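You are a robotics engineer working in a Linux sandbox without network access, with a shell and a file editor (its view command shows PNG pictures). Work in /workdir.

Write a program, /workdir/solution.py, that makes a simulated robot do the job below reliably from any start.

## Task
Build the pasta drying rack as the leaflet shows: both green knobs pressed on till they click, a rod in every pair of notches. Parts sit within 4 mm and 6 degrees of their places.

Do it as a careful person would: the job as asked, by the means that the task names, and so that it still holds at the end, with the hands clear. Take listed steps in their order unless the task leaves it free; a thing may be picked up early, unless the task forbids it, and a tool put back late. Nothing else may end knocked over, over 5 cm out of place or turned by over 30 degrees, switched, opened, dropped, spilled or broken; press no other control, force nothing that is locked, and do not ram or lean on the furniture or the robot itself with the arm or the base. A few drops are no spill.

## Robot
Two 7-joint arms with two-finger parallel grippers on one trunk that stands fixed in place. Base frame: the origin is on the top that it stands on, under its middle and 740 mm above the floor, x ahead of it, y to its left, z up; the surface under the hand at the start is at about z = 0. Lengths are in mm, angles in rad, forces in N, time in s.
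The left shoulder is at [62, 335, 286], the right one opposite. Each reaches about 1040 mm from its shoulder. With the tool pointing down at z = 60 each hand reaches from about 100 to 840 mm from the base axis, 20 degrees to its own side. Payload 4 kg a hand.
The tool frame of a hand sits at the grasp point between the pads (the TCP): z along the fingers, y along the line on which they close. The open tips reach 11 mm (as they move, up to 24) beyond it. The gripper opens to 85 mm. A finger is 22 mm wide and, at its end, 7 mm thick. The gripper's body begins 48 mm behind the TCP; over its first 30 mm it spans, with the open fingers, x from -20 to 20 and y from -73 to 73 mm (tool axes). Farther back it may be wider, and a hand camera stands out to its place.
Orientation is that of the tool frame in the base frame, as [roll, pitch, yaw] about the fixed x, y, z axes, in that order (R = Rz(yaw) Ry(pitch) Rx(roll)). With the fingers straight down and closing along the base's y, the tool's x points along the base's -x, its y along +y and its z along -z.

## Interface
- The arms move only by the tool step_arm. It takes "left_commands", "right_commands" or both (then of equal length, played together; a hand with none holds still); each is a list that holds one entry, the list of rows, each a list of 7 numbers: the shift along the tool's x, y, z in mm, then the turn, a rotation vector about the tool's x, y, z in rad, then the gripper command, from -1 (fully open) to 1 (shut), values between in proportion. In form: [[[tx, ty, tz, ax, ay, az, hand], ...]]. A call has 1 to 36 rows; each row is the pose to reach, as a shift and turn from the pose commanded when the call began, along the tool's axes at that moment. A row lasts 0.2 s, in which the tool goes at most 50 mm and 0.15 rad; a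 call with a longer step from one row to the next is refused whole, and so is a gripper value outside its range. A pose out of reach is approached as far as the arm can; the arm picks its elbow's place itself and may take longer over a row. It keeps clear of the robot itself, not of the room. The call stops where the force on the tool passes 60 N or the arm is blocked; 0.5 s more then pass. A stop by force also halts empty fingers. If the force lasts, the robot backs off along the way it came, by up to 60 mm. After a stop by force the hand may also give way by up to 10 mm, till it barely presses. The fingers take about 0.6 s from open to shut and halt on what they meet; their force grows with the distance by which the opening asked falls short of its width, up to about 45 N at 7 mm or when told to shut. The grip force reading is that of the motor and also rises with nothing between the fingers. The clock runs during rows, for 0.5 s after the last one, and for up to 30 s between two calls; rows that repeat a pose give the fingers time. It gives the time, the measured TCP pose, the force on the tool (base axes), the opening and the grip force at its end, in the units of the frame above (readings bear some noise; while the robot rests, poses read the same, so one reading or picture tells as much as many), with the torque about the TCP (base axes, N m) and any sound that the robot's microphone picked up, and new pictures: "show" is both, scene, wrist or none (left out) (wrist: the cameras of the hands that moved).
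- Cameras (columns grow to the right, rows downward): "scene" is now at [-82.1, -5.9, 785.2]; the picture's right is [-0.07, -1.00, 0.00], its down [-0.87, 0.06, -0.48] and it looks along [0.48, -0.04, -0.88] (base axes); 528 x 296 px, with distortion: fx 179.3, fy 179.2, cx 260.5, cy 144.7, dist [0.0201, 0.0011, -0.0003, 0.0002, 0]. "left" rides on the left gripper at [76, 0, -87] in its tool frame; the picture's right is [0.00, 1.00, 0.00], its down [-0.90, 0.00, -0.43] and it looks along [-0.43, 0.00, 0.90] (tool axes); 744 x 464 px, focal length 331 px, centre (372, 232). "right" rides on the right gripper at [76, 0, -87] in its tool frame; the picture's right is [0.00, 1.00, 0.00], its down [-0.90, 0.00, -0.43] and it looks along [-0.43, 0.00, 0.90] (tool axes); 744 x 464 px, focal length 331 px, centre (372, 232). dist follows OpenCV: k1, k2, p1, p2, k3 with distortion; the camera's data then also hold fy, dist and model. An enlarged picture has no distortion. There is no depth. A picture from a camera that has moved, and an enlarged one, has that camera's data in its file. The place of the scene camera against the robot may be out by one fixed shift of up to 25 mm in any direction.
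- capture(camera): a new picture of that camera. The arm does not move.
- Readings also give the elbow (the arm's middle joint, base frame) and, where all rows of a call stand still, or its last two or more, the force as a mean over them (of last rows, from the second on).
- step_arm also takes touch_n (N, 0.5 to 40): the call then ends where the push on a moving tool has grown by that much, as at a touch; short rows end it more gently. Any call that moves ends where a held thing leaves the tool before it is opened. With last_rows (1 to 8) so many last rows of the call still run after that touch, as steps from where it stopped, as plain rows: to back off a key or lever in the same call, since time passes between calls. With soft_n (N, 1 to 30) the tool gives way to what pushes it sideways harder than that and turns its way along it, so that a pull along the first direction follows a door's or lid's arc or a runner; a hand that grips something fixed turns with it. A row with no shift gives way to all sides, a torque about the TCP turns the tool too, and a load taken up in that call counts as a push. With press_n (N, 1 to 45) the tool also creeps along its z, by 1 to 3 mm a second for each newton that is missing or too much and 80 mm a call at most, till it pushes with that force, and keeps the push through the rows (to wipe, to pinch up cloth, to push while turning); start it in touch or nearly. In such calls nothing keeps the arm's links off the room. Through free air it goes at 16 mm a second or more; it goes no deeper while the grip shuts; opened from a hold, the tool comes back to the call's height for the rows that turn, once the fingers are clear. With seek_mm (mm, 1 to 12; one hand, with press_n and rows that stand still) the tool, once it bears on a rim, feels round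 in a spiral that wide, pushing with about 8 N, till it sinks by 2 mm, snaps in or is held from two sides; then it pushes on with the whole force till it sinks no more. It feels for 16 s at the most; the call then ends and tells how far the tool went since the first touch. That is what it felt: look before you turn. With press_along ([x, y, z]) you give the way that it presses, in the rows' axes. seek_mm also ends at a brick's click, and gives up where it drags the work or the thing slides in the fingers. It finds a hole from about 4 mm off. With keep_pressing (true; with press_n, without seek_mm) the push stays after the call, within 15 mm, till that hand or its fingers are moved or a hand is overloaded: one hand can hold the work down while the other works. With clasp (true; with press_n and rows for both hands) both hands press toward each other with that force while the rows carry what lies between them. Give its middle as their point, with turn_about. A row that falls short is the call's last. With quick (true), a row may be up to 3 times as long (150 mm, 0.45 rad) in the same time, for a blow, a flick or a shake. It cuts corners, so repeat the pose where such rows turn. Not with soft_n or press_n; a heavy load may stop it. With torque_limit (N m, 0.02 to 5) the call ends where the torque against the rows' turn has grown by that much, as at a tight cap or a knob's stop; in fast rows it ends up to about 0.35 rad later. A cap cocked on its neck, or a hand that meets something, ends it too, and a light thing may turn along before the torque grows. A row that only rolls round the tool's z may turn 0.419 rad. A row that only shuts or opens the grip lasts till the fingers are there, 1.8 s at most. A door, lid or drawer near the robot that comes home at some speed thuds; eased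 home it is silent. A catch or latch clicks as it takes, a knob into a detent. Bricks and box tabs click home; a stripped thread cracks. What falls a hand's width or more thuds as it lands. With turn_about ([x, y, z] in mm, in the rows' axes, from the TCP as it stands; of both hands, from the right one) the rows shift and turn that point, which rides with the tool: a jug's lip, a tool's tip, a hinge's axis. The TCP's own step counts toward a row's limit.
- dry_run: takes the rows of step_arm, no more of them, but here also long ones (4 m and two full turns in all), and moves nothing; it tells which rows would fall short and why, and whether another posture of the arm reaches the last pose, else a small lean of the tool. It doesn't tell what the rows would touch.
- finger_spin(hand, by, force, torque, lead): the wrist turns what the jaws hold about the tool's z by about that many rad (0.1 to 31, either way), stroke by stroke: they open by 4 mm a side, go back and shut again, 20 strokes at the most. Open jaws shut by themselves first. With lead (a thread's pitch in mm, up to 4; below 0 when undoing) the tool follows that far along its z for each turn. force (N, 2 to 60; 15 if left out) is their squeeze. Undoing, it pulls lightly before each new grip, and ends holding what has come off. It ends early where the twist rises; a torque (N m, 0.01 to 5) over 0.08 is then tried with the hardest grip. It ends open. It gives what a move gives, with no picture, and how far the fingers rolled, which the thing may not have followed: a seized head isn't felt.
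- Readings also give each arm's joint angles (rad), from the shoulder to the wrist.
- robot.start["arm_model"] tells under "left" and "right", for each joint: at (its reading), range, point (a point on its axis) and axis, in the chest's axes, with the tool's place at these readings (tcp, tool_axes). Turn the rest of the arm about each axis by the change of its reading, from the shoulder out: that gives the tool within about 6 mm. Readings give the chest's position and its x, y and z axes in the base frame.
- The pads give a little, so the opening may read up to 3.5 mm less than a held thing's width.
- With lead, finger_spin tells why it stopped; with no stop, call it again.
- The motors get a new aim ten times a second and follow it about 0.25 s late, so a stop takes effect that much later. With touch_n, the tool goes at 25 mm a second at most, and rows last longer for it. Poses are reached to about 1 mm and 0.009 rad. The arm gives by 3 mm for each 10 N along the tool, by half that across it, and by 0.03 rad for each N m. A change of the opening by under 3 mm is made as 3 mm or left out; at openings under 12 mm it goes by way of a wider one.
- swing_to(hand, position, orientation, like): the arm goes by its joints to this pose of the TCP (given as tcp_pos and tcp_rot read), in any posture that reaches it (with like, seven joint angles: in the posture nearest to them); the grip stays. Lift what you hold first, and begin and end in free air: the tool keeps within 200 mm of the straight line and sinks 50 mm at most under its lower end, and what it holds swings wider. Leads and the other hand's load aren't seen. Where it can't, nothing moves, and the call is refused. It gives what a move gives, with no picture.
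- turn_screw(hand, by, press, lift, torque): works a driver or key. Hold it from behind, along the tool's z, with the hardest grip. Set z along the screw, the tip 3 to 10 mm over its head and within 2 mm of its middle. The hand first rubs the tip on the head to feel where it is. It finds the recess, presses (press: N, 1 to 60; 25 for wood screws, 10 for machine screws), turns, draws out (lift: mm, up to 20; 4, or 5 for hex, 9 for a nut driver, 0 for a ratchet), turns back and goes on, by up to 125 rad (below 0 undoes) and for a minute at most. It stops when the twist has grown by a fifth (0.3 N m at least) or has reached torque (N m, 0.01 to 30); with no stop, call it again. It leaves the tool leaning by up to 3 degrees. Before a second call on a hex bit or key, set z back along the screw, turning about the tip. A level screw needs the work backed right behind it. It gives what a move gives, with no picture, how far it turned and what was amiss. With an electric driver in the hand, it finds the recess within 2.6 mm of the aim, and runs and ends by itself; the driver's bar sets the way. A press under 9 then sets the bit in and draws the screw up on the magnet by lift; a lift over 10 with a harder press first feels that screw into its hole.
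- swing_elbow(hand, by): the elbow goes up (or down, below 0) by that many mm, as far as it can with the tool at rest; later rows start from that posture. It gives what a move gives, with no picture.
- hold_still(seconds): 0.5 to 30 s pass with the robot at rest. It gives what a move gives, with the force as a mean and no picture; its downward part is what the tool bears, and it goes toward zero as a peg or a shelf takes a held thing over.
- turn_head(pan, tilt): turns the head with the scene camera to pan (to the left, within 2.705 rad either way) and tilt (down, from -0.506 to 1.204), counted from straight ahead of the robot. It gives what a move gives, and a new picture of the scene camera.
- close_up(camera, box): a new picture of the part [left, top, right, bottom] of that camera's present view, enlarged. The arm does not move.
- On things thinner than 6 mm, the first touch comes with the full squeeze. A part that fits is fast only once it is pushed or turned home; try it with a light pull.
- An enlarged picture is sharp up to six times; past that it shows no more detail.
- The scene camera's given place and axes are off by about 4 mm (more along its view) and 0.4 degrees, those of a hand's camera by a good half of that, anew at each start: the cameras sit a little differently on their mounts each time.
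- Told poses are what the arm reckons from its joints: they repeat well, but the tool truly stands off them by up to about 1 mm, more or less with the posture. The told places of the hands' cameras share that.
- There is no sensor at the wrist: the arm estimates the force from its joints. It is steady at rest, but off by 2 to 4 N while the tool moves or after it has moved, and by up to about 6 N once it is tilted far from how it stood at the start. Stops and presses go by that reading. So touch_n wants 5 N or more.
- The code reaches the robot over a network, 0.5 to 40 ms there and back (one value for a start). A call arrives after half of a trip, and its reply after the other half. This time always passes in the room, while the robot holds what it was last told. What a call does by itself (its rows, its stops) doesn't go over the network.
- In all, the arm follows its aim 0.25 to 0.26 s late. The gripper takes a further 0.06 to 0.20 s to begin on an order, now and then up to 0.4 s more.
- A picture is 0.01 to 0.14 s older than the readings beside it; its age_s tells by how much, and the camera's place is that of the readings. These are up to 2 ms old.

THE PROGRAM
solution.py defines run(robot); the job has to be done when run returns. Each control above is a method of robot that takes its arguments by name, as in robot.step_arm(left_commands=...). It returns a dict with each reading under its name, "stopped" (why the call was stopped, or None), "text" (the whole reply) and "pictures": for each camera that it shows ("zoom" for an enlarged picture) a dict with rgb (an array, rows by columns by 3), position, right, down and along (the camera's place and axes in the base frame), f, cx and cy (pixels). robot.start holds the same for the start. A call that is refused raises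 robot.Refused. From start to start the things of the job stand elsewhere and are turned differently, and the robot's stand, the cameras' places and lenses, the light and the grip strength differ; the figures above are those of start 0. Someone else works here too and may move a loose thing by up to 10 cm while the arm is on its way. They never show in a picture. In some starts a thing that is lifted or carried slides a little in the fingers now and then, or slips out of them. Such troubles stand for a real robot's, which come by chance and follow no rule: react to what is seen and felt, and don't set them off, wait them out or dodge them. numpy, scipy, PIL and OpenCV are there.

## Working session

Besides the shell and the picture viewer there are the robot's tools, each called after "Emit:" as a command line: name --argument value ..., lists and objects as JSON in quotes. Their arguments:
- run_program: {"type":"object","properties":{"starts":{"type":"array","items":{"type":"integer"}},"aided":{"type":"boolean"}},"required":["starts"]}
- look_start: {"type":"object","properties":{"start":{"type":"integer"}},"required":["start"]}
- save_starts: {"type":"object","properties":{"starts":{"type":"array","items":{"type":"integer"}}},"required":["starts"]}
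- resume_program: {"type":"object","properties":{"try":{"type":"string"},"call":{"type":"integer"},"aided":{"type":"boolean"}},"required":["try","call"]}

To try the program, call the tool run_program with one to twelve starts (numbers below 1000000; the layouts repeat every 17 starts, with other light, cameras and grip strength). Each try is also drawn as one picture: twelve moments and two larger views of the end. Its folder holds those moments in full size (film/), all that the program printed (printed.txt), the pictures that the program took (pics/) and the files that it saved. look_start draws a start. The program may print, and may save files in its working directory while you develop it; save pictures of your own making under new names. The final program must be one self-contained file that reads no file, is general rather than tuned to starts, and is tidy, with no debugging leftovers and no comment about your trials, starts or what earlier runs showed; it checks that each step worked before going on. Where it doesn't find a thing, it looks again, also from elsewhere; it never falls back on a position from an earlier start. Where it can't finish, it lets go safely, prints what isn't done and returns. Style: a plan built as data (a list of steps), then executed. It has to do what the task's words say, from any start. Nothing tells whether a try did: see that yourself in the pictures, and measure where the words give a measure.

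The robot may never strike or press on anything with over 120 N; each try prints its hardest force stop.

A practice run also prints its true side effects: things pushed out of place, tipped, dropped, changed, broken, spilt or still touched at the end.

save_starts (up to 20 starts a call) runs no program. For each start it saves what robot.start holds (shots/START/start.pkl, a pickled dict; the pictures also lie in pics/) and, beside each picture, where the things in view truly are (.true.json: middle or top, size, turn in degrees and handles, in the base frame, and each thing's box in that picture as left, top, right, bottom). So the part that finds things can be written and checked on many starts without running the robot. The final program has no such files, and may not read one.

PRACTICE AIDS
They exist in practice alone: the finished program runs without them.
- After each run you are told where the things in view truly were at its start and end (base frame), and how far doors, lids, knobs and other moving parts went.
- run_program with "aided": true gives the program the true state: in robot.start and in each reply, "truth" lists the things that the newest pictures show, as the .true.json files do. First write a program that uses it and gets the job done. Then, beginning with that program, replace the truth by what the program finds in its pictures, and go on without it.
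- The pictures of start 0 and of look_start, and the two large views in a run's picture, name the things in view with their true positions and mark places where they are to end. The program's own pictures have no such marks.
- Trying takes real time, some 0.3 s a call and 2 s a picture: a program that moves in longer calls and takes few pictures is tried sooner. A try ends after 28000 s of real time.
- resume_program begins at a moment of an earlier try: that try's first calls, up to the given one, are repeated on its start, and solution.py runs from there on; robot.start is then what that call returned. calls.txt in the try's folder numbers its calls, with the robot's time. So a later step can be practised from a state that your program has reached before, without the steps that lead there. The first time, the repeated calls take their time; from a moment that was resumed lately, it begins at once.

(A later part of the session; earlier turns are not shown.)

```bash
cd /workdir && cat src/d_vision.py src/e_search.py
```

```text
# ----------------------------------------------------------------------------
# Pictures, colours and the fitting of shapes to pictures
# ----------------------------------------------------------------------------

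CAMERA_MOUNT = pose((76, 0, -87), np.array([[0, -0.902, -0.4317], [1, 0, 0], [0, -0.4317, 0.902]]))
SPACING = 4.0


def ramp(values, low, high):
    return np.clip((values - low) / (high - low), 0, 1)


def tints(rgb):
    """Redness, yellowness and brightness, on a log scale."""
    log = np.log(np.asarray(rgb, np.float32) + 4)
    return np.stack([log[..., 0] - log[..., 1], log[..., 1] - log[..., 2], log.mean(axis=-1)], axis=-1)


def table_tint(rgb):
    """The tint of the bare table top, which is the commonest bright, yellowish colour in view."""
    values = tints(cv2.GaussianBlur(rgb[:300], (0, 0), 1.5)[::3, ::3]).reshape(-1, 3)
    values = values[values[:, 2] > np.percentile(values[:, 2], 40)]
    centre = np.array([0.16, 0.27, np.median(values[:, 2])])
    for radius in (0.16, 0.12, 0.09, 0.07):
        near = np.linalg.norm(values[:, :2] - centre[:2], axis=1) < radius
        if near.sum() > 50:
            centre = np.median(values[near], axis=0)
    return centre


def likeness(colour, tint):
    """How much tints, taken relative to the table's, look like a material (0 to 1)."""
    red, yellow, light = np.moveaxis(tint, -1, 0)
    if colour == "walnut":
        return ramp(red - 0.6 * np.maximum(yellow, 0), 0.0, 0.09) * ramp(-light, 0.15, 0.4) * ramp(-yellow, -0.35, -0.2)
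    if colour == "green":
        return ramp(-red, 0.24, 0.4) * ramp(yellow, -0.2, -0.05)
    if colour == "brass":
        return ramp(yellow - np.maximum(red, 0), 0.22, 0.42) * ramp(red, -0.25, -0.12)
    if colour == "marble":
        return ramp(-yellow, 0.05, 0.12) * ramp(light, -0.3, -0.05)
    if colour == "beech":
        return ramp(yellow + red, 0.05, 0.17) * ramp(yellow - 0.7 * red, -0.02, 0.05) * ramp(-yellow, -0.6, -0.45)
    return ramp(-np.hypot(red, yellow), -0.14, -0.08) * ramp(light, -0.6, -0.4)


@dataclass(eq=False)
class Camera:
    """A hand camera: the table's tint in its pictures, and how it sits off its told pose."""
    table: np.ndarray
    correction: np.ndarray = field(default_factory=lambda: np.eye(4))


class View:
    """A picture of a hand camera, with the camera's and the tool's pose in the base frame."""

    def __init__(self, picture, width, source):
        axes = np.array([picture["right"], picture["down"], picture["along"]], float).T
        self.told = pose(picture["position"], Rotation.from_matrix(axes).as_matrix())
        self.tool = self.told @ inverse(CAMERA_MOUNT)
        self.source = source
        self.focal = float(picture["f"])
        self.coarseness = np.sqrt(self.focal / 331)
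        self.centre = np.array([picture["cx"], picture["cy"]], float) - 0.5
        self.image = cv2.GaussianBlur(np.asarray(picture["rgb"], np.float32), (0, 0), 0.7)
        self.size = np.array(self.image.shape[1::-1])
        self.gripper = gripper_shape(width)
        DEBUG('view', self, width)
        self.load = []
        self.table = np.r_[source.table[:2], table_brightness(picture["rgb"], source.table)]

    @property
    def camera(self):
        return self.told @ self.source.correction

    def project(self, points):
        return project(self, apply(inverse(self.camera), points))

    def depth(self, points):
        return apply(inverse(self.camera), points)[..., 2]

    def inside(self, pixels, margin=3):
        return ((pixels >= margin) & (pixels <= self.size - 1 - margin)).all(axis=-1)

    def sample(self, pixels):
        grid = np.asarray(pixels, np.float32)
        return cv2.remap(self.image, grid[..., 0], grid[..., 1], cv2.INTER_LINEAR, borderMode=cv2.BORDER_REPLICATE)

    def like(self, colour, rgb=None):
        return likeness(colour, tints(self.image if rgb is None else rgb) - self.table)

    def sees(self, points, others=()):
        """Whether the points are in the picture and hidden neither by the fingers nor by other things."""
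        seen = self.inside(self.project(points)) & (self.depth(points) > 20)
        for shape, place, grow in [(self.gripper, self.tool, 1.2)] + [(o.shape, o.pose, 0.3) for o in [*self.load, *others]]:
            if seen.any():
                back = inverse(place)
                seen[seen] = ~shape.blocks(apply(back, points[seen]), apply(back, self.camera[:3, 3]), grow)
        return seen

    def unhidden(self, things=()):
        """A mask of the picture that leaves out the fingers and the things."""
        mask = np.ones(self.image.shape[:2], np.uint8)
        for shape, place in [(self.gripper, self.tool)] + [(thing.shape, thing.pose) for thing in [*self.load, *things]]:
            for corners in (apply(place, hull) for hull in shape.hulls):
                if self.depth(corners).min() > 5:
                    cv2.fillConvexPoly(mask, cv2.convexHull(np.int32(self.project(corners))), 0)
        return cv2.erode(mask, np.ones((5, 5), np.uint8))


def project(view, local):
    return view.centre + view.focal * local[..., :2] / np.maximum(local[..., 2:], 1.0)


@dataclass
class Trace:
    """Points on the visible edges of one material in one view, and the picture's edges near each."""
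    view: View
    colour: str
    points: np.ndarray
    pixels: np.ndarray
    normals: np.ndarray
    outline: np.ndarray
    scale: np.ndarray
    offsets: np.ndarray = None
    strengths: np.ndarray = None


def trace(view, shape, place, others=()):
    """Where the shape's edges should appear, a Trace for each material. On an outline the normals point outward."""
    to_camera = inverse(view.camera) @ place
    back = inverse(to_camera)
    tracks = []
    for part in shape.parts:
        edges = [part.edges]
        for vertices in part.rounds:
            hull = cv2.convexHull(np.float32(project(view, apply(to_camera, vertices))), returnPoints=False)[:, 0]
            edges.append(np.stack([vertices[hull], vertices[np.roll(hull, -1)]], axis=1))
        edges = np.concatenate(edges)
        counts = np.maximum(np.linalg.norm(edges[:, 1] - edges[:, 0], axis=1) / 0.4, 1).astype(int)
        which = np.repeat(np.arange(len(edges)), counts)
        step = ((edges[:, 1] - edges[:, 0]) / counts[:, None])[which]
        points = edges[which, 0] + step * (np.arange(len(which)) - (np.cumsum(counts) - counts)[which] + 0.5)[:, None]
        local = apply(to_camera, points)
        pixels = project(view, local)
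        along = project(view, apply(to_camera, points + step)) - pixels
        run = np.cumsum(np.minimum(np.linalg.norm(along, axis=1), 50)) // (SPACING * view.coarseness)
        keep = np.flatnonzero((np.diff(run, prepend=0) > 0) & view.inside(pixels) & (local[:, 2] > 20))
        keep = keep[~shape.blocks(points[keep], back[:3, 3], -0.15)]
        keep = keep[view.sees(apply(place, points[keep]), others)]
        if len(keep) < 3:
            continue
        pixels, scale = pixels[keep], view.focal / local[keep, 2]
        normals = unit(along[keep] @ [[0, 1], [-1, 0]])
        covered = []
        for side in (-1, 1):
            probe = pixels + side * normals * np.maximum(1.0, 0.4 * scale)[:, None]
            rays = np.c_[(probe - view.centre) / view.focal, np.ones(len(probe))] * 3000
            covered.append(part.blocks(apply(back, rays), back[:3, 3]))
        normals[covered[1] & ~covered[0]] *= -1
        outline = covered[0] != covered[1]
        shown = outline | (which[keep] < len(part.edges))
        if shown.any():
            tracks.append(Trace(view, part.colour, *(a[shown] for a in (points[keep], pixels, normals, outline, scale))))
    return tracks


def match(track, reach):
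    """Notes the strongest edges of the picture within reach (mm) across each traced point."""
    view = track.view
    span = np.clip(reach * track.scale, 2.5, 50.0)[:, None]
    offsets = np.arange(-np.ceil(span.max()) - 2, np.ceil(span.max()) + 2.1, 0.5)
    grid = track.pixels[:, None] + offsets[None, :, None] * track.normals[:, None]
    sideways = (track.normals @ [[0, 1], [-1, 0]])[:, None] * view.coarseness
    profile = sum(view.sample(grid + k * sideways) for k in (-1.2, 0, 1.2)) / 3
    slope = np.linalg.norm(profile[:, 5:-3] - profile[:, 3:-5], axis=2)
    contrast = slope / (np.linalg.norm(profile[:, 4:-4], axis=2) + 40)
    like = view.like(track.colour, profile)
    border = np.maximum(like[:, :-8] - like[:, 8:], -0.3)
    offsets = offsets[4:-4]
    before, after = np.roll(slope, 1, axis=1), np.roll(slope, -1, axis=1)
    peak = (slope >= before) & (slope > after) & (np.abs(offsets) < span) & view.inside(grid[:, 4:-4], 1)
    strength = peak * ramp(contrast, 0.012, 0.06) * (1 + np.minimum(contrast, 0.3)) * np.where(
        track.outline[:, None], 0.3 + 0.7 * border, 0.35)
    fine = np.clip(0.5 * (before - after) / np.minimum(before - 2 * slope + after, -1e-6), -1, 1)
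    best = np.argsort(-strength, axis=1)[:, :5]
    track.offsets = np.take_along_axis(offsets + 0.5 * fine, best, axis=1)
    track.strengths = np.take_along_axis(strength, best, axis=1)
    return track


def settle(tracks, frames_of, values, sigma, reach, starts=1):
    """The values (prior: zero, within sigma) that best lay the tracks on the pictures' edges.

    frames_of(values) gives each track's camera-from-shape pose. The search is begun at so many
    starts, spread over the reach, so that it isn't caught by a neighbouring parallel edge.
    """
    def across(guess):
        return np.concatenate([((project(t.view, apply(frame, t.points)) - t.pixels) * t.normals).sum(axis=1)
                               for t, frame in zip(tracks, frames_of(guess))])

    jac = np.stack([(across(values + step) - across(values - step)) / 0.002 for step in np.diag(sigma * 0.001)], axis=1)
    offsets, strengths, scale = (np.concatenate([getattr(t, name) for t in tracks]).astype(np.float32)
                                 for name in ("offsets", "strengths", "scale"))
    offsets -= across(values)[:, None]
    noise = np.concatenate([np.full(len(t.points), 0.45 * t.view.coarseness) for t in tracks])
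    share = np.concatenate([np.full(len(t.points), (1 + len(t.points) / 30) ** -0.5) for t in tracks])
    outer = (jac[:, :, None] * jac[:, None]).reshape(len(jac), -1)
    eye, here = np.eye(len(values)), values / sigma
    modes = np.linalg.eigh(jac.T @ jac)[1]
    extent = np.minimum(1.0, 0.6 * reach / np.percentile(np.abs(jac @ modes) / scale[:, None] + 1e-9, 98, axis=0))
    changes = (np.random.default_rng(0).normal(size=(starts, len(values))) * extent) @ modes.T
    changes[0] = 0
    for factor in (0.45, 0.3, 0.2, 0.13, 0.08, 0.05, 0.05):
        width = np.maximum(factor * reach * scale, 1.3 * noise).astype(np.float32)
        miss = offsets - (changes @ jac.T).astype(np.float32)[..., None]
        pull = strengths / (1 + (miss / width[:, None]) ** 2) ** 2
        nearest = pull.argmax(axis=2)
        pull = pull.max(axis=2) * share
        weight = pull / noise**2
        normal = (weight @ outer).reshape(-1, *eye.shape) + eye
        wanted = offsets[np.arange(len(offsets)), nearest]
        changes = np.linalg.solve(normal, ((weight * wanted) @ jac - here)[..., None])[..., 0]
    best = np.argmax(pull.sum(axis=1) - 0.5 * ((here + changes) ** 2).sum(axis=1))
    return values + changes[best] * sigma


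def search_rounds(reach):
    """The reach (mm) and the number of starts of each round of a fit."""
    rounds = []
    while reach > 1.6:
        rounds.append((reach, 60))
        reach /= 2.2
    return rounds + [(1.5, 12), (0.8, 1)]


@dataclass
class Fit:
    """A fitted pose. found, missed: mm of its edges that the pictures show and lack. length: of its outline alone.
    support: the share of the outline that is found. fill: how much the colour inside is the part's own.
    """
    pose: np.ndarray
    found: float = 0.0
    missed: float = 0.0
    length: float = 0.0
    support: float = 0.0
    fill: float = 0.0

    @property
    def evidence(self):
        return self.found - 0.8 * self.missed

    @property
    def good(self):
        return self.length > 20 and self.support + 0.3 * self.fill > 0.84


def fit(shape, start, views, sigma, reach, others=(), frame=None):
    """Fits the shape's pose to the views. sigma: how far it may shift and turn in the frame (default: at its middle)."""
    if frame is None:
        frame = start @ shift(*np.mean(shape.bounds, axis=0))
    values, sigma, inner = np.zeros(6), np.asarray(sigma, float), inverse(frame) @ start

    def placed(guess):
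        return frame @ pose(guess[:3], guess[3:]) @ inner

    for width, starts in search_rounds(reach):
        tracks = [match(t, width) for view in views for t in trace(view, shape, placed(values), others)]
        if not tracks:
            return Fit(start)
        backs = [inverse(t.view.camera) for t in tracks]
        values = settle(tracks, lambda guess: np.array(backs) @ placed(guess), values, sigma, width, starts)
    return judge(shape, placed(values), views, others)


def judge(shape, place, views, others=()):
    """How well the views bear out that the shape is at this place."""
    columns = []
    for track in [match(t, 0.8) for view in views for t in trace(view, shape, place, others)]:
        near = np.abs(track.offsets) < np.maximum(1.1, 0.6 * track.scale)[:, None]
        inward = track.pixels - track.normals * np.maximum(2.0, 1.2 * track.scale)[:, None]
        columns.append(np.c_[(near & (track.strengths > 0.08)).any(axis=1), track.outline,
                             SPACING * track.view.coarseness / track.scale,
                             track.view.like(track.colour, track.view.sample(inward[None]))[0]])
    if not columns or not np.concatenate(columns)[:, 1].any():
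        return Fit(place)
    hits, outline, lengths, fills = np.concatenate(columns).T
    outline = outline > 0
    return Fit(place, lengths @ hits, lengths @ (1 - hits), lengths[outline].sum(), hits[outline].mean(), fills[outline].mean())


def table_brightness(rgb, table):
    """The table's brightness in this picture, whose exposure is its own."""
    values = tints(cv2.GaussianBlur(rgb, (0, 0), 1.5)[::4, ::4]).reshape(-1, 3)
    bare = (np.linalg.norm(values[:, :2] - table[:2], axis=1) < 0.07) & (values[:, 2] > table[2] - 0.6)
    return float(np.median(values[bare, 2])) if bare.mean() > 0.03 else table[2]


def exposure_step(view, zoomed, box):
    """How much brighter an enlarged picture is than the part of the view that it shows."""
    left, top, right, bottom = np.round(box).astype(int)
    return float(tints(zoomed.image[::4, ::4])[..., 2].mean() - tints(view.image[top:bottom, left:right])[..., 2].mean())


def calibrate(cameras, views, base, others):
    """Corrects the cameras' poses, and the base's, so that all views agree on the base."""
    sigma = np.r_[5, 5, 0.3, 0.001, 0.001, 0.03, np.tile([2, 2, 2.5, 0.004, 0.004, 0.004], len(cameras))]
    level = shift(*base.pose[:2, 3]) @ spin(Z, yaw_of(base.pose))
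    values = np.r_[np.zeros(6), np.ravel([[*c.correction[:3, 3], *turn_of(c.correction)] for c in cameras])]

    def poses(guess):
        change, *corrections = (pose(six[:3], six[3:]) for six in guess.reshape(-1, 6))
        return level @ change, dict(zip(cameras, corrections))

    def frames_of(guess):
        place, corrections = poses(guess)
        return [inverse(t.view.told @ corrections[t.view.source]) @ place for t in tracks]

    places = [fit(base.shape, level, [view], [5, 5, 3, 0.003, 0.003, 0.02], 9, others).pose for view in views]
    for reach, width in ((1.2, 12), (1.2, 4), (1.5, 1.5), (0.8, 0.8)):
        tracks = [match(t, reach) for view, place in zip(views, places) for t in trace(view, base.shape, place, others)]
        values = settle(tracks, frames_of, values, sigma, width)
        base.pose, corrections = poses(values)
        places = places if width > 4 else [base.pose] * len(views)
        for camera in cameras:
            camera.correction = corrections[camera]
# ----------------------------------------------------------------------------
# Finding things anywhere on the table
# ----------------------------------------------------------------------------

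CELL = 2.5
TABLE_AREA = np.array([(-80.0, -780.0), (660.0, 780.0)])
QUARTER = np.pi / 2
RACK_TOP = SLAB_TOP + SHOULDER + ARM_HEIGHT
LOW_FLOORS = {"base": [0], "post": [5], "arm": [5], "bar": [5], "knob": [4], "rod": [20, 4]}
HIGH_FLOORS = {"post": [24], "arm": [24, RACK_TOP], "bar": [24, RACK_TOP], "knob": [24, RACK_TOP + 6], "rod": [34, RACK_TOP - 5]}


@dataclass(eq=False)
class Rest:
    """One way for a thing to lie, how likely it is, and the turns about the vertical that its footprint leaves open."""
    kind: str
    turn: np.ndarray
    odds: float = 1.0
    headings: tuple = (0.0,)

    def placed(self, x, y, floor, heading):
        """The thing's pose with its middle over the point and its lowest point on the floor."""
        shape = SHAPES[self.kind]
        middle = apply(self.turn, np.mean(shape.parts[0].bounds, axis=0))
        bottom = apply(self.turn, np.concatenate(shape.hulls))[:, 2].min()
        return shift(x, y, floor) @ spin(Z, heading) @ shift(-middle[0], -middle[1], -bottom) @ self.turn

    @property
    def size(self):
        return np.ptp(apply(self.turn, np.concatenate(SHAPES[self.kind].parts[0].hulls)), axis=0)


BOTH_WAYS = (0.0, np.pi)
RESTS = [Rest("base", np.eye(4)),
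         Rest("post", np.eye(4), 1.0, (0.0, 0.52, 1.05)),
         Rest("post", spin(Y, QUARTER), 0.75, BOTH_WAYS),
         Rest("arm", np.eye(4)),
         Rest("arm", spin(X, QUARTER), 0.75, BOTH_WAYS),
         Rest("arm", spin(X, np.pi), 0.75),
         Rest("arm", spin(Y, QUARTER), 0.5, tuple(np.arange(12) * np.pi / 6)),
         Rest("bar", np.eye(4)),
         Rest("bar", spin(X, QUARTER), 0.6),
         Rest("knob", np.eye(4)),
         Rest("knob", spin(Y, KNOB_TILT), 0.9, tuple(np.arange(10) * np.pi / 5)),
         Rest("knob", spin(X, np.pi), 0.8),
         Rest("rod", np.eye(4))]


class Overview:
    """Pictures of an area, laid together as if seen from straight above. The known things are left out."""

    def __init__(self, views, known=(), area=TABLE_AREA):
        self.views, self.known, self.origin = views, known, area[0]
        self.size = tuple(((area[1] - area[0]) / CELL).astype(int))
        self.open = [view.unhidden(known) for view in views]
        self.votes = {}

    def slice(self, colour, height):
        """From -1 to 1 for each cell: whether the pictures show this colour where it would be at this height."""
        if colour not in self.votes:
            self.votes[colour] = [np.dstack([(2 * view.like(colour) - 1) * mask, mask]).astype(np.float32)
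                                  for view, mask in zip(self.views, self.open)]
        total = 0
        for view, votes in zip(self.views, self.votes[colour]):
            plane = inverse(view.camera)[:3] @ np.array([[CELL, 0, self.origin[0]], [0, CELL, self.origin[1]], [0, 0, height], [0, 0, 1]])
            lens = np.array([[view.focal, 0, view.centre[0]], [0, view.focal, view.centre[1]], [0, 0, 1]])
            total = total + cv2.warpPerspective(votes, lens @ plane, self.size, flags=cv2.INTER_LINEAR | cv2.WARP_INVERSE_MAP)
        return total[..., 0] / (total[..., 1] + 0.3)

    def patches(self, colour, heights, length, width, count):
        """The likeliest places (x, y, heading) of patches of this colour and size that stand out from their surroundings."""
        votes = np.mean([self.slice(colour, height) for height in heights], axis=0)
        reach = int(np.hypot(length, width) / 2 / CELL) + 7
        dy, dx = np.mgrid[-reach:reach + 1, -reach:reach + 1] * CELL
        headings = np.arange(0, np.pi, 0.05 if length > 2 * width else 4)
        scores = []
        for heading in headings:
            along, across = dx * np.cos(heading) + dy * np.sin(heading), dy * np.cos(heading) - dx * np.sin(heading)
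            outside = np.maximum(np.abs(along) - length / 2, np.abs(across) - width / 2)
            inner, ring = ramp(-outside, 0, CELL), (outside > 4) & (outside < 12)
            kernel = inner / inner.sum() - 0.5 * ring / ring.sum()
            scores.append(cv2.filter2D(votes, -1, kernel.astype(np.float32), borderType=cv2.BORDER_CONSTANT))
        best, heading = np.max(scores, axis=0), headings[np.argmax(scores, axis=0)]
        found = []
        while len(found) < count and best.max() > 0.25:
            row, column = np.unravel_index(best.argmax(), best.shape)
            found.append((*(self.origin + CELL * np.array([column, row])), heading[row, column]))
            blank = ((float(column), float(row)), (1.3 * length / CELL, (width + 22) / CELL), float(np.degrees(heading[row, column])))
            cv2.fillConvexPoly(best, cv2.boxPoints(blank).astype(np.int32), 0)
        return found

    def sticks(self, colour, length, count):
        """The likeliest middles and directions of sticks of this colour and length that lean or hang."""
        corner, cell = np.r_[self.origin, 0], np.array([CELL, CELL, 8])
        volume = np.dstack([self.slice(colour, height).T for height in np.arange(40) * cell[2]])
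        solid = corner + cell * np.argwhere(volume > 0.5)
        solid = solid[solid[:, 2] > 35]
        if not len(solid):
            return []
        ends = solid[np.random.default_rng(0).integers(len(solid), size=(2, 100000))]
        ends = ends[:, np.abs(np.linalg.norm(ends[1] - ends[0], axis=1) / length - 0.65) < 0.3]
        middles, axes = ends.mean(axis=0), unit(ends[1] - ends[0])
        lines = middles[:, None] + axes[:, None] * np.linspace(-0.45, 0.45, 15)[:, None] * length

        def votes(points):
            return map_coordinates(volume, np.moveaxis((points - corner) / cell, -1, 0), order=1, cval=-1).mean(axis=1)

        aside = 22 * unit(np.cross(axes, Z))[:, None]
        scores = votes(lines) - 0.25 * (votes(lines + aside) + votes(lines - aside))
        found = []
        while len(found) < count and scores.max(initial=0) > 0.5:
            best = scores.argmax()
            found.append((middles[best], axes[best]))
            scores[np.linalg.norm(np.cross(middles - middles[best], axes[best]), axis=1) < 20] = 0
        return found


def best_views(views, shape, place, others=(), count=4):
    """The views that show most of the shape."""
    worth = [sum(len(t.points) for t in trace(view, shape, place, others)) for view in views]
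    return [views[k] for k in np.argsort(worth)[::-1][:count] if worth[k] > 10]


def same_thing(a, b):
    """Whether two things of one material take up much the same room."""
    if a.shape.parts[0].colour != b.shape.parts[0].colour:
        return False
    near = cdist(*(apply(thing.pose, part_spheres(thing.shape)[:, :3]) * [1, 1, 0.5] for thing in (a, b))) < 17
    return max(near.any(axis=0).mean(), near.any(axis=1).mean()) > 0.5


def strongest(fits):
    return max(fits, key=lambda result: result.evidence)


def fit_sliding(thing, views, sigma, reach, others=(), frame=None, span=0):
    """Fits a thing and, if it is long, tries it up to span along its length too: little but its ends shows such a move."""
    result = fit(thing.shape, thing.pose, views, sigma, reach, others, frame)
    if not thing.is_long or not span:
        return result
    axis = Thing(thing.kind, result.pose).axis
    slid = strongest(judge(thing.shape, shift(*axis * distance) @ result.pose, views, others)
                     for distance in np.arange(-span, span + 1, 6) if distance)
    slid = fit(thing.shape, slid.pose, views, sigma, 5, others, frame)
    return strongest([result, slid]) if slid.missed < result.missed - 5 else result


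def fit_resting(thing, views, others, span=0):
    """Fits a thing that stands or lies on something, keeping it level but for the slope of a long one."""
    frame = shift(*thing.middle) @ spin(Z, thing.heading)
    sigma = [6, 6, 2.5, 0.002, 0.03, 0.08] if thing.is_lying else [6, 6, 2.5, 0.002, 0.002, 0.3]
    return fit_sliding(thing, views, sigma, 9, others, frame, span)


def fit_leaning(thing, views, others, reach):
    """Fits a long thing that may be tilted and rolled, as where it leans on something."""
    return fit_sliding(thing, views, [6, 6, 6, 0.05, 0.06, 0.06], reach, others, frame_along(thing.middle, thing.axis), 48)


def is_notched(rod, views, others):
    """Whether what looks like a rod is light and dark by turns, as are the strips that the rods lie on."""
    points, steps = apply(rod.pose, np.outer(np.linspace(-120, 120, 61), X)), [0.0]
    for view in views:
        seen = view.sees(points, others)
        steps += list(np.diff(tints(view.sample(view.project(points)[None]))[0, seen, 2]))
    return np.median(np.abs(steps)) > 0.04


@dataclass
class Sighting:
    """A fit of a kind of thing, and how likely it is to lie like that."""
    kind: str
    odds: float
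    fit: Fit


def resting(overview, wanted, floors, odds=1.0):
    """Sightings of each wanted kind, in each way it can lie, wherever there is a patch of its colour and size."""
    for rest in (rest for rest in RESTS if rest.kind in wanted):
        shape, (length, width, height) = SHAPES[rest.kind], rest.size
        for floor in floors[rest.kind]:
            heights = floor + height * np.array([0.25, 0.5, 0.75] if height > 50 else [0.6])
            for x, y, heading in overview.patches(shape.parts[0].colour, heights, length, width, wanted[rest.kind] + 3):
                starts = [Thing(rest.kind, rest.placed(x, y, floor, heading + turn)) for turn in rest.headings]
                views = best_views(overview.views, shape, starts[0].pose, overview.known)
                for start in starts if views else ():
                    yield Sighting(rest.kind, odds * rest.odds, fit_resting(start, views, overview.known))


def leaning(overview, wanted, odds):
    """Sightings of each long kind that is wanted, wherever there is a slanting stick of its colour and length."""
    for kind in wanted:
        shape, rests = SHAPES[kind], [rest for rest in RESTS if rest.kind == kind and rest.size[0] > 100]
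        for middle, axis in overview.sticks(shape.parts[0].colour, rests[0].size[0], wanted[kind] + 1) if rests else ():
            for rest, turn in ((rest, turn) for rest in rests for turn in rest.headings):
                start = Thing(kind, frame_along(middle, axis) @ rest.placed(0, 0, -rest.size[2] / 2, turn))
                views = best_views(overview.views, shape, start.pose, overview.known)
                yield Sighting(kind, odds * rest.odds, fit_leaning(start, views, overview.known, 9))


def likeliest(sightings, wanted, overview, doubted):
    """The things, up to so many of each kind, that are best borne out. A place counts less each time it was doubted."""
    merit = {}
    for sighting in sorted(sightings, key=lambda sighting: -sighting.odds * sighting.fit.evidence):
        thing, result = Thing(sighting.kind, sighting.fit.pose), sighting.fit
        if result.support < 0.55 or result.fill < 0.3 or any(same_thing(thing, other) for other in [*overview.known, *merit]):
            continue
        if thing.kind != "rod" or not is_notched(thing, overview.views, overview.known):
            merit[thing] = result.support + 0.5 * sighting.odds - 0.3 * sum(same_thing(thing, other) for other in doubted)
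            DEBUG('sight', thing, result, merit[thing])
    ranked = sorted(merit, key=merit.get, reverse=True)
    return [thing for kind, count in wanted.items() for thing in [t for t in ranked if t.kind == kind][:count]]


def find_leaflet(views):
    """The leaflet, which leans back from a long white strip on the table; None if it isn't seen."""
    shape, fits = SHAPES["leaflet"], [Fit(None)]
    for x, y, heading in Overview(views).patches("marble", [3], 420, 14, 4):
        away = heading + (np.pi if x * np.sin(heading) - y * np.cos(heading) > 0 else 0)
        foot = shift(x, y) @ spin(Z, away) @ shift(y=-6)
        fits.append(fit(shape, foot @ spin(X, np.pi / 3), views, [15, 8, 1, 0.02, 0.002, 0.04], 14, frame=foot))
    best = strongest(fits)
    DEBUG('fit', 'leaflet', best)
    return Thing("leaflet", best.pose) if best.support > 0.4 else None


def first_base(cameras, views):
    """The base, with the cameras calibrated on it; None if it isn't seen."""
    before = [camera.correction for camera in cameras]
    for sighting in sorted(resting(Overview(views), {"base": 1}, LOW_FLOORS), key=lambda sighting: -sighting.fit.evidence)[:2]:
        base = Thing("base", sighting.fit.pose)
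        calibrate(cameras, views, base, ())
        verdict = judge(base.shape, base.pose, views)
        DEBUG('fit', 'base', verdict)
        if verdict.support > 0.6:
            return base
        for camera, correction in zip(cameras, before):
            camera.correction = correction
    return None
```

```bash
cd /workdir && cat src/h_plan.py src/i_workshop.py
```

```text
# ----------------------------------------------------------------------------
# How each kind of part is handled, and the plan
# ----------------------------------------------------------------------------


@dataclass(eq=False)
class Grasp:
    """The pads close along the frame's y over the point (x, z), the finger tips reaching depth beyond it."""
    point: tuple
    depth: float
    width: float
    lean: float = 0.0
    cost: float = 0.0
    frame: np.ndarray = field(default_factory=lambda: np.eye(4))

    @property
    def tool(self):
        """The tool's pose in the part's frame."""
        return (self.frame @ shift(self.point[0], 0, self.point[1]) @ TOOL_DOWN @ spin(Y, self.lean)
                @ shift(z=self.depth - fingertip(self.width)))

    @property
    def opening(self):
        return self.width + 13

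    @property
    def release(self):
        return self.width + 9


@dataclass
class Side:
    """A side of a stick as it lies on top: a frame at the stick's middle, and the stick's width and height."""
    frame: np.ndarray
    width: float
    height: float

    def grasp(self, x, lean, cost=0.0):
        """A grasp whose finger tips just clear what the stick lies on."""
        tips = 1.5 + self.height / 16 + 11 * abs(np.sin(lean))
        return Grasp((x, tips + 8 * np.cos(lean) - self.height / 2), 8, self.width, lean, cost, self.frame)

    def grasps(self, end):
        """Grasps all along the stick, up to this far from its middle."""
        return [self.grasp(share * end, lean, 0.5 + abs(share) + 2 * abs(lean))
                for share in (0, -0.55, 0.55, -1, 1) for lean in (0, -0.4, 0.4, -0.6, 0.75)]

    @property
    def slant(self):
        """The grasp by which the stick is stood on its end, or laid down from there."""
        return self.grasp(92, 0.87, 1.0)

    @property
    def rest(self):
        return inverse(self.frame), self.slant


def sides_of(width, height):
    return [Side(shift(z=height / 2) @ spin(X, k * QUARTER), *size) for k, size in enumerate([(width, height), (height, width)] * 2)]


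def grasps_of(sides, end):
    return [grasp for side in sides for grasp in [side.slant, *side.grasps(end)]]


@dataclass
class Handling:
    """grasps: the holds in which a part is put in place. shifts: those that serve only to set it down better.
    rests: how to set it down, the better way first, each with the grasp that takes it up again.
    symmetries: the moves that leave it as it is.
    entry: how far above its seat it meets its mates. play: how far off it may be and still go in.
    far_looks (any one), near_look: where it is held (toward the camera, aside, above the seat) for the
    camera to see it and its mates. marks: its own points that are looked at closely.
    lift: how far it is lifted straight up. push: the force by which it is felt to be home.
    drop: from how far above its seat it is let go instead.
    """
    grasps: list
    shifts: list
    rests: list
    symmetries: list
    entry: float
    play: float
    far_looks: list
    near_look: tuple
    marks: list
    lift: float = 62.0
    push: float = 10.0
    drop: float = 0.0


def turns(count):
    return [spin(Z, 2 * np.pi * k / count) for k in range(count)]


UPRIGHT, ON_END = np.eye(4), spin(Y, -QUARTER)
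POST_SIDE = Side(shift(z=100) @ spin(Y, -QUARTER), 24, 24)
ARM_SIDES, BAR_SIDES = sides_of(22, ARM_HEIGHT), sides_of(22, BAR_HEIGHT)
POST_GRASPS = [Grasp((0, 190), 9, 24), Grasp((0, 190), 9, 24, 0.26, 1.0), Grasp((0, 190), 9, 24, -0.26, 0.8),
               Grasp((0, 188), 9, 24, -0.44, 1.6), Grasp((-3, 180), 7, 24, -0.61, 2.5)]
POST_SLANT = Grasp((-3, 140), 8, 24, -0.8, 1.0)
ARM_GRASPS = [Grasp((0, 13), 8.6, 22), Grasp((57, 13), 8.6, 22, 0, 0.5), Grasp((92, 13), 8.6, 22, 0, 1.8),
              *(Grasp((x, 13), 7, 22, lean, 1.2 + x / 60) for x in (0, 57, 92) for lean in (-0.35, 0.35))]
BAR_GRASPS = [Grasp((-30, 6), 3.4, 22), Grasp((-60, 6), 3.4, 22, 0, 0.8), Grasp((-30, 6), 1, 22, 0.3, 2.5),
              Grasp((-30, 6), 1, 22, -0.3, 2.5)]
KNOB_GRASPS = [Grasp((0, 20), 13.6, 25), Grasp((0, 20), 11, 25, 0.35, 1.5), Grasp((0, 20), 11, 25, -0.35, 1.5)]
KNOB_SLANTS = [Grasp((-2.6, 18), 7, 25, -0.61, 1.0), Grasp((0, 3), 4.5, 18, -2.18, 1.0)]
KNOB_SHIFTS = [*KNOB_SLANTS,
               *(Grasp((0, 19.5), 7 - 6 * abs(lean), 25, side * (KNOB_TILT + lean), 0.5 + 2 * abs(lean))
                 for side in (-1, 1) for lean in (0, -0.3, 0.3, 0.6)),
               *(Grasp((0, 0), 3, KNOB_HEIGHT, 0, 3.0, shift(z=13) @ spin(X, side * QUARTER)) for side in (-1, 1)),
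               *(Grasp((0, 6), 10 - 8 * abs(lean), 25, np.pi + lean, 1.0 + abs(lean)) for lean in (0, -0.4, 0.4))]
ROD_GRASPS = [Grasp((-50, 0), 12, 12), Grasp((-50, 0), 4.5, 12, 0, 1.5), Grasp((-70, 0), 4.5, 12, 0, 2.0),
              *(Grasp((-50, 0), 1.8, 12, lean, 4.0) for lean in (-0.3, 0.3))]
HANDLING = {
    "post": Handling(
        POST_GRASPS, [POST_SLANT, *POST_SIDE.grasps(85), *replace(POST_SIDE, frame=POST_SIDE.frame @ spin(Z, np.pi)).grasps(85)],
        rests=[(UPRIGHT, POST_GRASPS[0]), (spin(Y, QUARTER), POST_SLANT)], symmetries=turns(4),
        entry=30, play=2.0, far_looks=[(-15, 25, 75), (-15, -25, 75)], near_look=(0, 0, 45), marks=[(0, 0, 0), (0, 0, 60)]),
    "arm": Handling(
        ARM_GRASPS, grasps_of(ARM_SIDES, 110),
        rests=[(UPRIGHT, ARM_GRASPS[1]), (ON_END, ARM_SIDES[0].slant), ARM_SIDES[1].rest, ARM_SIDES[2].rest], symmetries=turns(2),
        entry=49.5, play=2.0, far_looks=[(0, -35, 85)], near_look=(0, 32, 62), marks=[(-30, 0, 26), (0, 0, 26)]),
    "bar": Handling(
        BAR_GRASPS, grasps_of(BAR_SIDES[:2], 105),
        rests=[(UPRIGHT, BAR_GRASPS[0]), (ON_END, BAR_SIDES[0].slant), BAR_SIDES[1].rest],
        symmetries=turns(2) + [turn @ shift(z=BAR_HEIGHT) @ spin(X, np.pi) for turn in turns(2)],
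        entry=23.5, play=1.3, far_looks=[(-190, -28, 55), (-110, -55, 60), (-40, -80, 120), (-40, 80, 120)], near_look=(0, 28, 36),
        marks=[(-120, 0, 12), (-95, 0, 12)], push=8.0),
    "knob": Handling(
        KNOB_GRASPS, KNOB_SHIFTS,
        rests=[(UPRIGHT, KNOB_GRASPS[0]), (spin(Y, KNOB_TILT), KNOB_SLANTS[0]), (spin(X, np.pi), KNOB_SLANTS[1])], symmetries=turns(24),
        entry=11, play=1.2, far_looks=[(-60, 0, 48)], near_look=(0, 0, 39), marks=[(0, 0, 5), (0, 0, 21)], lift=35.0, push=6.0),
    "rod": Handling(
        ROD_GRASPS, Side(np.eye(4), 12, 12).grasps(115),
        rests=[(UPRIGHT, ROD_GRASPS[1])], symmetries=[turn @ spin(X, roll) for roll in (0, -0.25, 0.25, -0.5, 0.5) for turn in turns(2)],
        entry=10, play=2.0, far_looks=[(-190, 0, 65), (-90, 0, 90), (0, -80, 140), (0, 80, 140)], near_look=(0, 0, 40),
        marks=[(-135, 0, 0), (-110, 0, 0)], lift=85.0, push=6.0, drop=2.5),
}


@dataclass
class Step:
    """A part of this kind goes to this point of its mate, or midway between these points of its two mates."""
    name: str
    kind: str
    mates: tuple
    point: tuple
    turn: float = 0.0
    clicks: bool = False

    def mouths(self, built):
        """Where the part first meets each mate."""
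        return np.array([apply(built[mate].pose, self.point + HANDLING[self.kind].entry * Z) for mate in self.mates])

    def goal(self, built):
        mouths = self.mouths(built)
        heading = yaw_of(built["base"].pose) if len(mouths) == 1 else np.arctan2(*(mouths[1] - mouths[0])[1::-1])
        return shift(*mouths.mean(axis=0) - HANDLING[self.kind].entry * Z) @ spin(Z, heading + self.turn)


# The rods go to the two sides by turns, so that the rack stays balanced.
PLAN = [
    Step("post 1", "post", ("base",), (-POST_SPAN, 0, SLAB_TOP)),
    Step("post 2", "post", ("base",), (POST_SPAN, 0, SLAB_TOP)),
    Step("arm 1", "arm", ("post 1",), (0, 0, SHOULDER), turn=QUARTER),
    Step("arm 2", "arm", ("post 2",), (0, 0, SHOULDER), turn=QUARTER),
    Step("tie bar", "bar", ("post 1", "post 2"), (0, 0, SHOULDER + ARM_HEIGHT)),
    Step("knob 1", "knob", ("post 1",), (0, 0, SHOULDER + ARM_HEIGHT + BAR_HEIGHT + 0.5), clicks=True),
    Step("knob 2", "knob", ("post 2",), (0, 0, SHOULDER + ARM_HEIGHT + BAR_HEIGHT + 0.5), clicks=True),
    *(Step(f"rod {number}", "rod", ("arm 1", "arm 2"), (notch, 0, NOTCH_FLOOR + ROD_RADIUS))
      for number, notch in enumerate(sorted(NOTCHES, key=abs), 1)),
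]
# ----------------------------------------------------------------------------
# Keeping track of where everything is
# ----------------------------------------------------------------------------

# Where the left hand looks from (x, y, z, heading); the right hand mirrors it.
VANTAGES = [(300, 560, 380, 1.57), (410, 350, 370, 1.57), (400, 330, 380, 0), (250, 130, 380, 1.0), (400, 90, 370, -1.57)]
MORE_VANTAGES = [(450, 600, 400, 0.6), (330, 450, 420, -0.7), (470, 180, 400, 0.3), (150, 60, 420, 0.5), (330, 0, 430, -2.2)]


class Workshop(Arms):
    """The arms, with what they know of the rack and of the loose parts."""

    def __init__(self, robot):
        super().__init__(robot)
        self.built = {}
        self.views = []
        self.bare = None
        self.doubted = []
        self.has_lifted = False
        self.setbacks = 0

    def loose(self, kind):
        taken = [*self.built.values(), *(hand.held for hand in self.hands)]
        return [thing for thing in self.things if thing.kind == kind and thing not in taken]

    def missing(self):
        """How many parts of each kind are unaccounted for."""
        counts = {kind: sum(step.kind == kind for step in PLAN) - sum(t.kind == kind for t in self.things) for kind in HANDLING}
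        return {kind: count for kind, count in counts.items() if count > 0}

    def around(self, *ignored):
        """The things that may hide another in a picture."""
        held = [hand.held for hand in self.hands]
        return [thing for thing in self.obstacles(*ignored, *held) if thing.kind not in ("unseen", "wall")]

    def bareness(self, points):
        """Up to 1: how surely the table is bare round each of the points, less near its ends."""
        cells = np.clip((points[..., :2] - TABLE_AREA[0]) // CELL, 0, np.subtract(self.bare.shape[::-1], 1)).astype(int)
        return self.bare[cells[..., 1], cells[..., 0]] - 2 * ramp(np.abs(points[..., 1]), 500, 750)

    def look(self, hand, *targets, margin=14.0):
        """A picture, and an enlarged one of each set of points that it shows."""
        view = hand.look()
        zooms = [hand.zoom(view, points, margin) for points in targets]
        return [view] + [zoom for zoom in zooms if zoom is not None]

    def tour(self, vantages):
        """Pictures from the vantage points of both hands."""
        views = []
        for hand in sorted(self.hands, key=lambda hand: (hand.held is not None, hand.side)):
            self.park(self.other(hand))
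            rise = max((self.load(hand)[:, 2:].sum(axis=1)).max() - 60, 0)
            for x, y, z, heading in vantages if hand.side > 0 else vantages[::-1]:
                hand.opening = 0 if hand.held else 24
                try:
                    self.travel(hand, tool_down((x, y * hand.side, z + rise), heading * hand.side))
                except Trouble:
                    continue
                views.append(hand.look())
                views[-1].load = [Thing(hand.held.kind, hand.pose @ hand.grip)] if hand.held else []
        return views

    def circle(self, hand, height, shares):
        """Pictures from above the base, the wrist turned by these shares of its range."""
        self.park(self.other(hand))
        middle, views = (*self.built["base"].pose[:2, 3], height), []
        poses = np.array([tool_down(middle, heading) @ shift(x=-15) for heading in np.arange(-np.pi, np.pi, 0.26)])
        cost, joints = self.rate(hand, poses[:, None], hand.opening, (), 0)
        cost[self.room(hand, joints) < TRAVEL_MARGIN] = np.inf
        usable = [k for k in np.argsort(joints[:, 6]) if cost[k] < cost.min() + 1.5]
        for k in dict.fromkeys(usable[round(share * (len(usable) - 1))] for share in shares if usable):
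            with suppress(Trouble):
                self.travel(hand, poses[k], joints[k])
                views.append(hand.look())
        return views

    def survey(self):
        """Finds everything anew; where something isn't seen, looks from other places too."""
        views = []
        for hand in self.hands:
            if len(self.built) > 1 and not hand.held:
                hand.opening = 24
                views += self.circle(hand, 480, (0.3, 0.7))
        for vantages in (VANTAGES, MORE_VANTAGES):
            self.views = views = views + self.tour(vantages)
            if self.find_base():
                self.find_fixtures()
                self.find_rack()
                if self.find_loose(on_rack=self.has_lifted or vantages is MORE_VANTAGES):
                    return
        if not self.built:
            raise Trouble("the base isn't seen")

    def find_base(self):
        """Finds the base; what is built on it goes along. Returns whether it is seen."""
        if not self.built:
            base = first_base([hand.camera for hand in self.hands], self.views)
            self.built = {"base": base} if base else {}
            return base is not None
        base, *parts = self.built.values()
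        places = [base.pose] + [sighting.fit.pose for sighting in resting(Overview(self.views), {"base": 1}, LOW_FLOORS)]
        trials = []
        for place in places:
            place = place if abs(wrap(yaw_of(place) - yaw_of(base.pose))) < QUARTER else place @ spin(Z, np.pi)
            level = shift(*place[:2, 3]) @ spin(Z, yaw_of(place))
            moved = [Thing(part.kind, level @ inverse(base.pose) @ part.pose) for part in parts]
            trials.append(fit(base.shape, level, self.views, [5, 5, 0.3, 0.001, 0.001, 0.03], 7, moved))
        best = strongest(trials)
        DEBUG('fit', 'base again', best)
        if best.support < 0.5:
            return False
        change = best.pose @ inverse(base.pose)
        for thing in self.built.values():
            thing.pose = change @ thing.pose
        return True

    def find_fixtures(self):
        """Forgets where the parts were, and finds the leaflet and the bare table."""
        self.bare = cv2.erode(cv2.blur(Overview(self.views).slice("table", 0), (5, 5)), np.ones((25, 25)))
        leaflet = find_leaflet(self.views)
        kept = ("wall", "holder") if leaflet else ("wall", "holder", "leaflet")
        self.things = [thing for thing in self.things if thing.kind in kept]
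        self.things += filter(None, [leaflet, self.built["base"], *(hand.held for hand in self.hands)])

    def find_rack(self):
        """Finds the parts that are in their places, or nearly."""
        for step in PLAN:
            expected = self.built.pop(step.name, None)
            if all(mate in self.built for mate in step.mates):
                part, others = Thing(step.kind, step.goal(self.built)), list(self.built.values())
                views = best_views(self.views, part.shape, part.pose, others)
                if expected and not views:
                    self.built[step.name] = part
                if step.name in self.built or self.inspect(step, part, views, others, 0.42 if expected else 0.7):
                    self.things.append(part)

    def inspect(self, step, part, views, others, enough):
        """Looks for the part in the step's place and counts it as built if it sits well. Returns whether it is seen."""
        goal = step.goal(self.built)
        result = fit_sliding(Thing(part.kind, goal), views, [3, 3, 1.5, 0.01, 0.02, 0.04], 5, others, span=30 * (part.kind == "rod"))
        DEBUG('fit', 'inspect ' + step.name, result, Thing(part.kind, goal), views, others)
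        if result.length < 20 or result.support < enough or result.fill < 0.2:
            return False
        part.pose, error = result.pose, inverse(goal) @ result.pose
        aside = abs(error[0, 3]) if part.kind == "rod" else 0
        if aside < 3 and error[2, 3] < 5 and error[2, 2] > np.cos(0.09):
            self.built[step.name] = part
        return True

    def find_loose(self, on_rack):
        """Finds the missing parts on the table and, if asked, on and against the rack. Returns whether all are surely found."""
        wanted, known = self.missing(), self.around()
        table = Overview(self.views, known)
        sightings = list(resting(table, wanted, LOW_FLOORS))
        if on_rack:
            rack = Overview(self.views, known, self.built["base"].middle[:2] + [[-300], [300]])
            sightings += [*resting(rack, wanted, HIGH_FLOORS, 0.8), *leaning(rack, wanted, 0.8)]
        found = likeliest(sightings, wanted, table, self.doubted)
        self.things += found
        if not any(thing.kind == "holder" for thing in self.things):
            self.things += [Thing("holder", shift(z=BOARD_TOP - post.bottom) @ post.pose) for post in self.loose("post") if post.axis[2] > 0.98]
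        DEBUG('things', self)
        return not self.missing() and not any(same_thing(*pair) for pair in itertools.product(found, self.doubted))

    def tune_cameras(self):
        """Calibrates the hand cameras finely, on the base seen from close by and from several sides."""
        base = self.built["base"]
        views = [view for hand in self.hands for view in self.circle(hand, 190, (0, 0.33, 0.67, 1))]
        result = fit(base.shape, base.pose, views, [3, 3, 0.3, 0.001, 0.001, 0.02], 5, self.around(base))
        if result.support < max(0.5 - 0.07 * self.setbacks, 0.3):
            raise Trouble("the base isn't where it was")
        calibrate([hand.camera for hand in self.hands], self.views + views, base, self.around(base))
        DEBUG('cameras', self, self.views + views)
```

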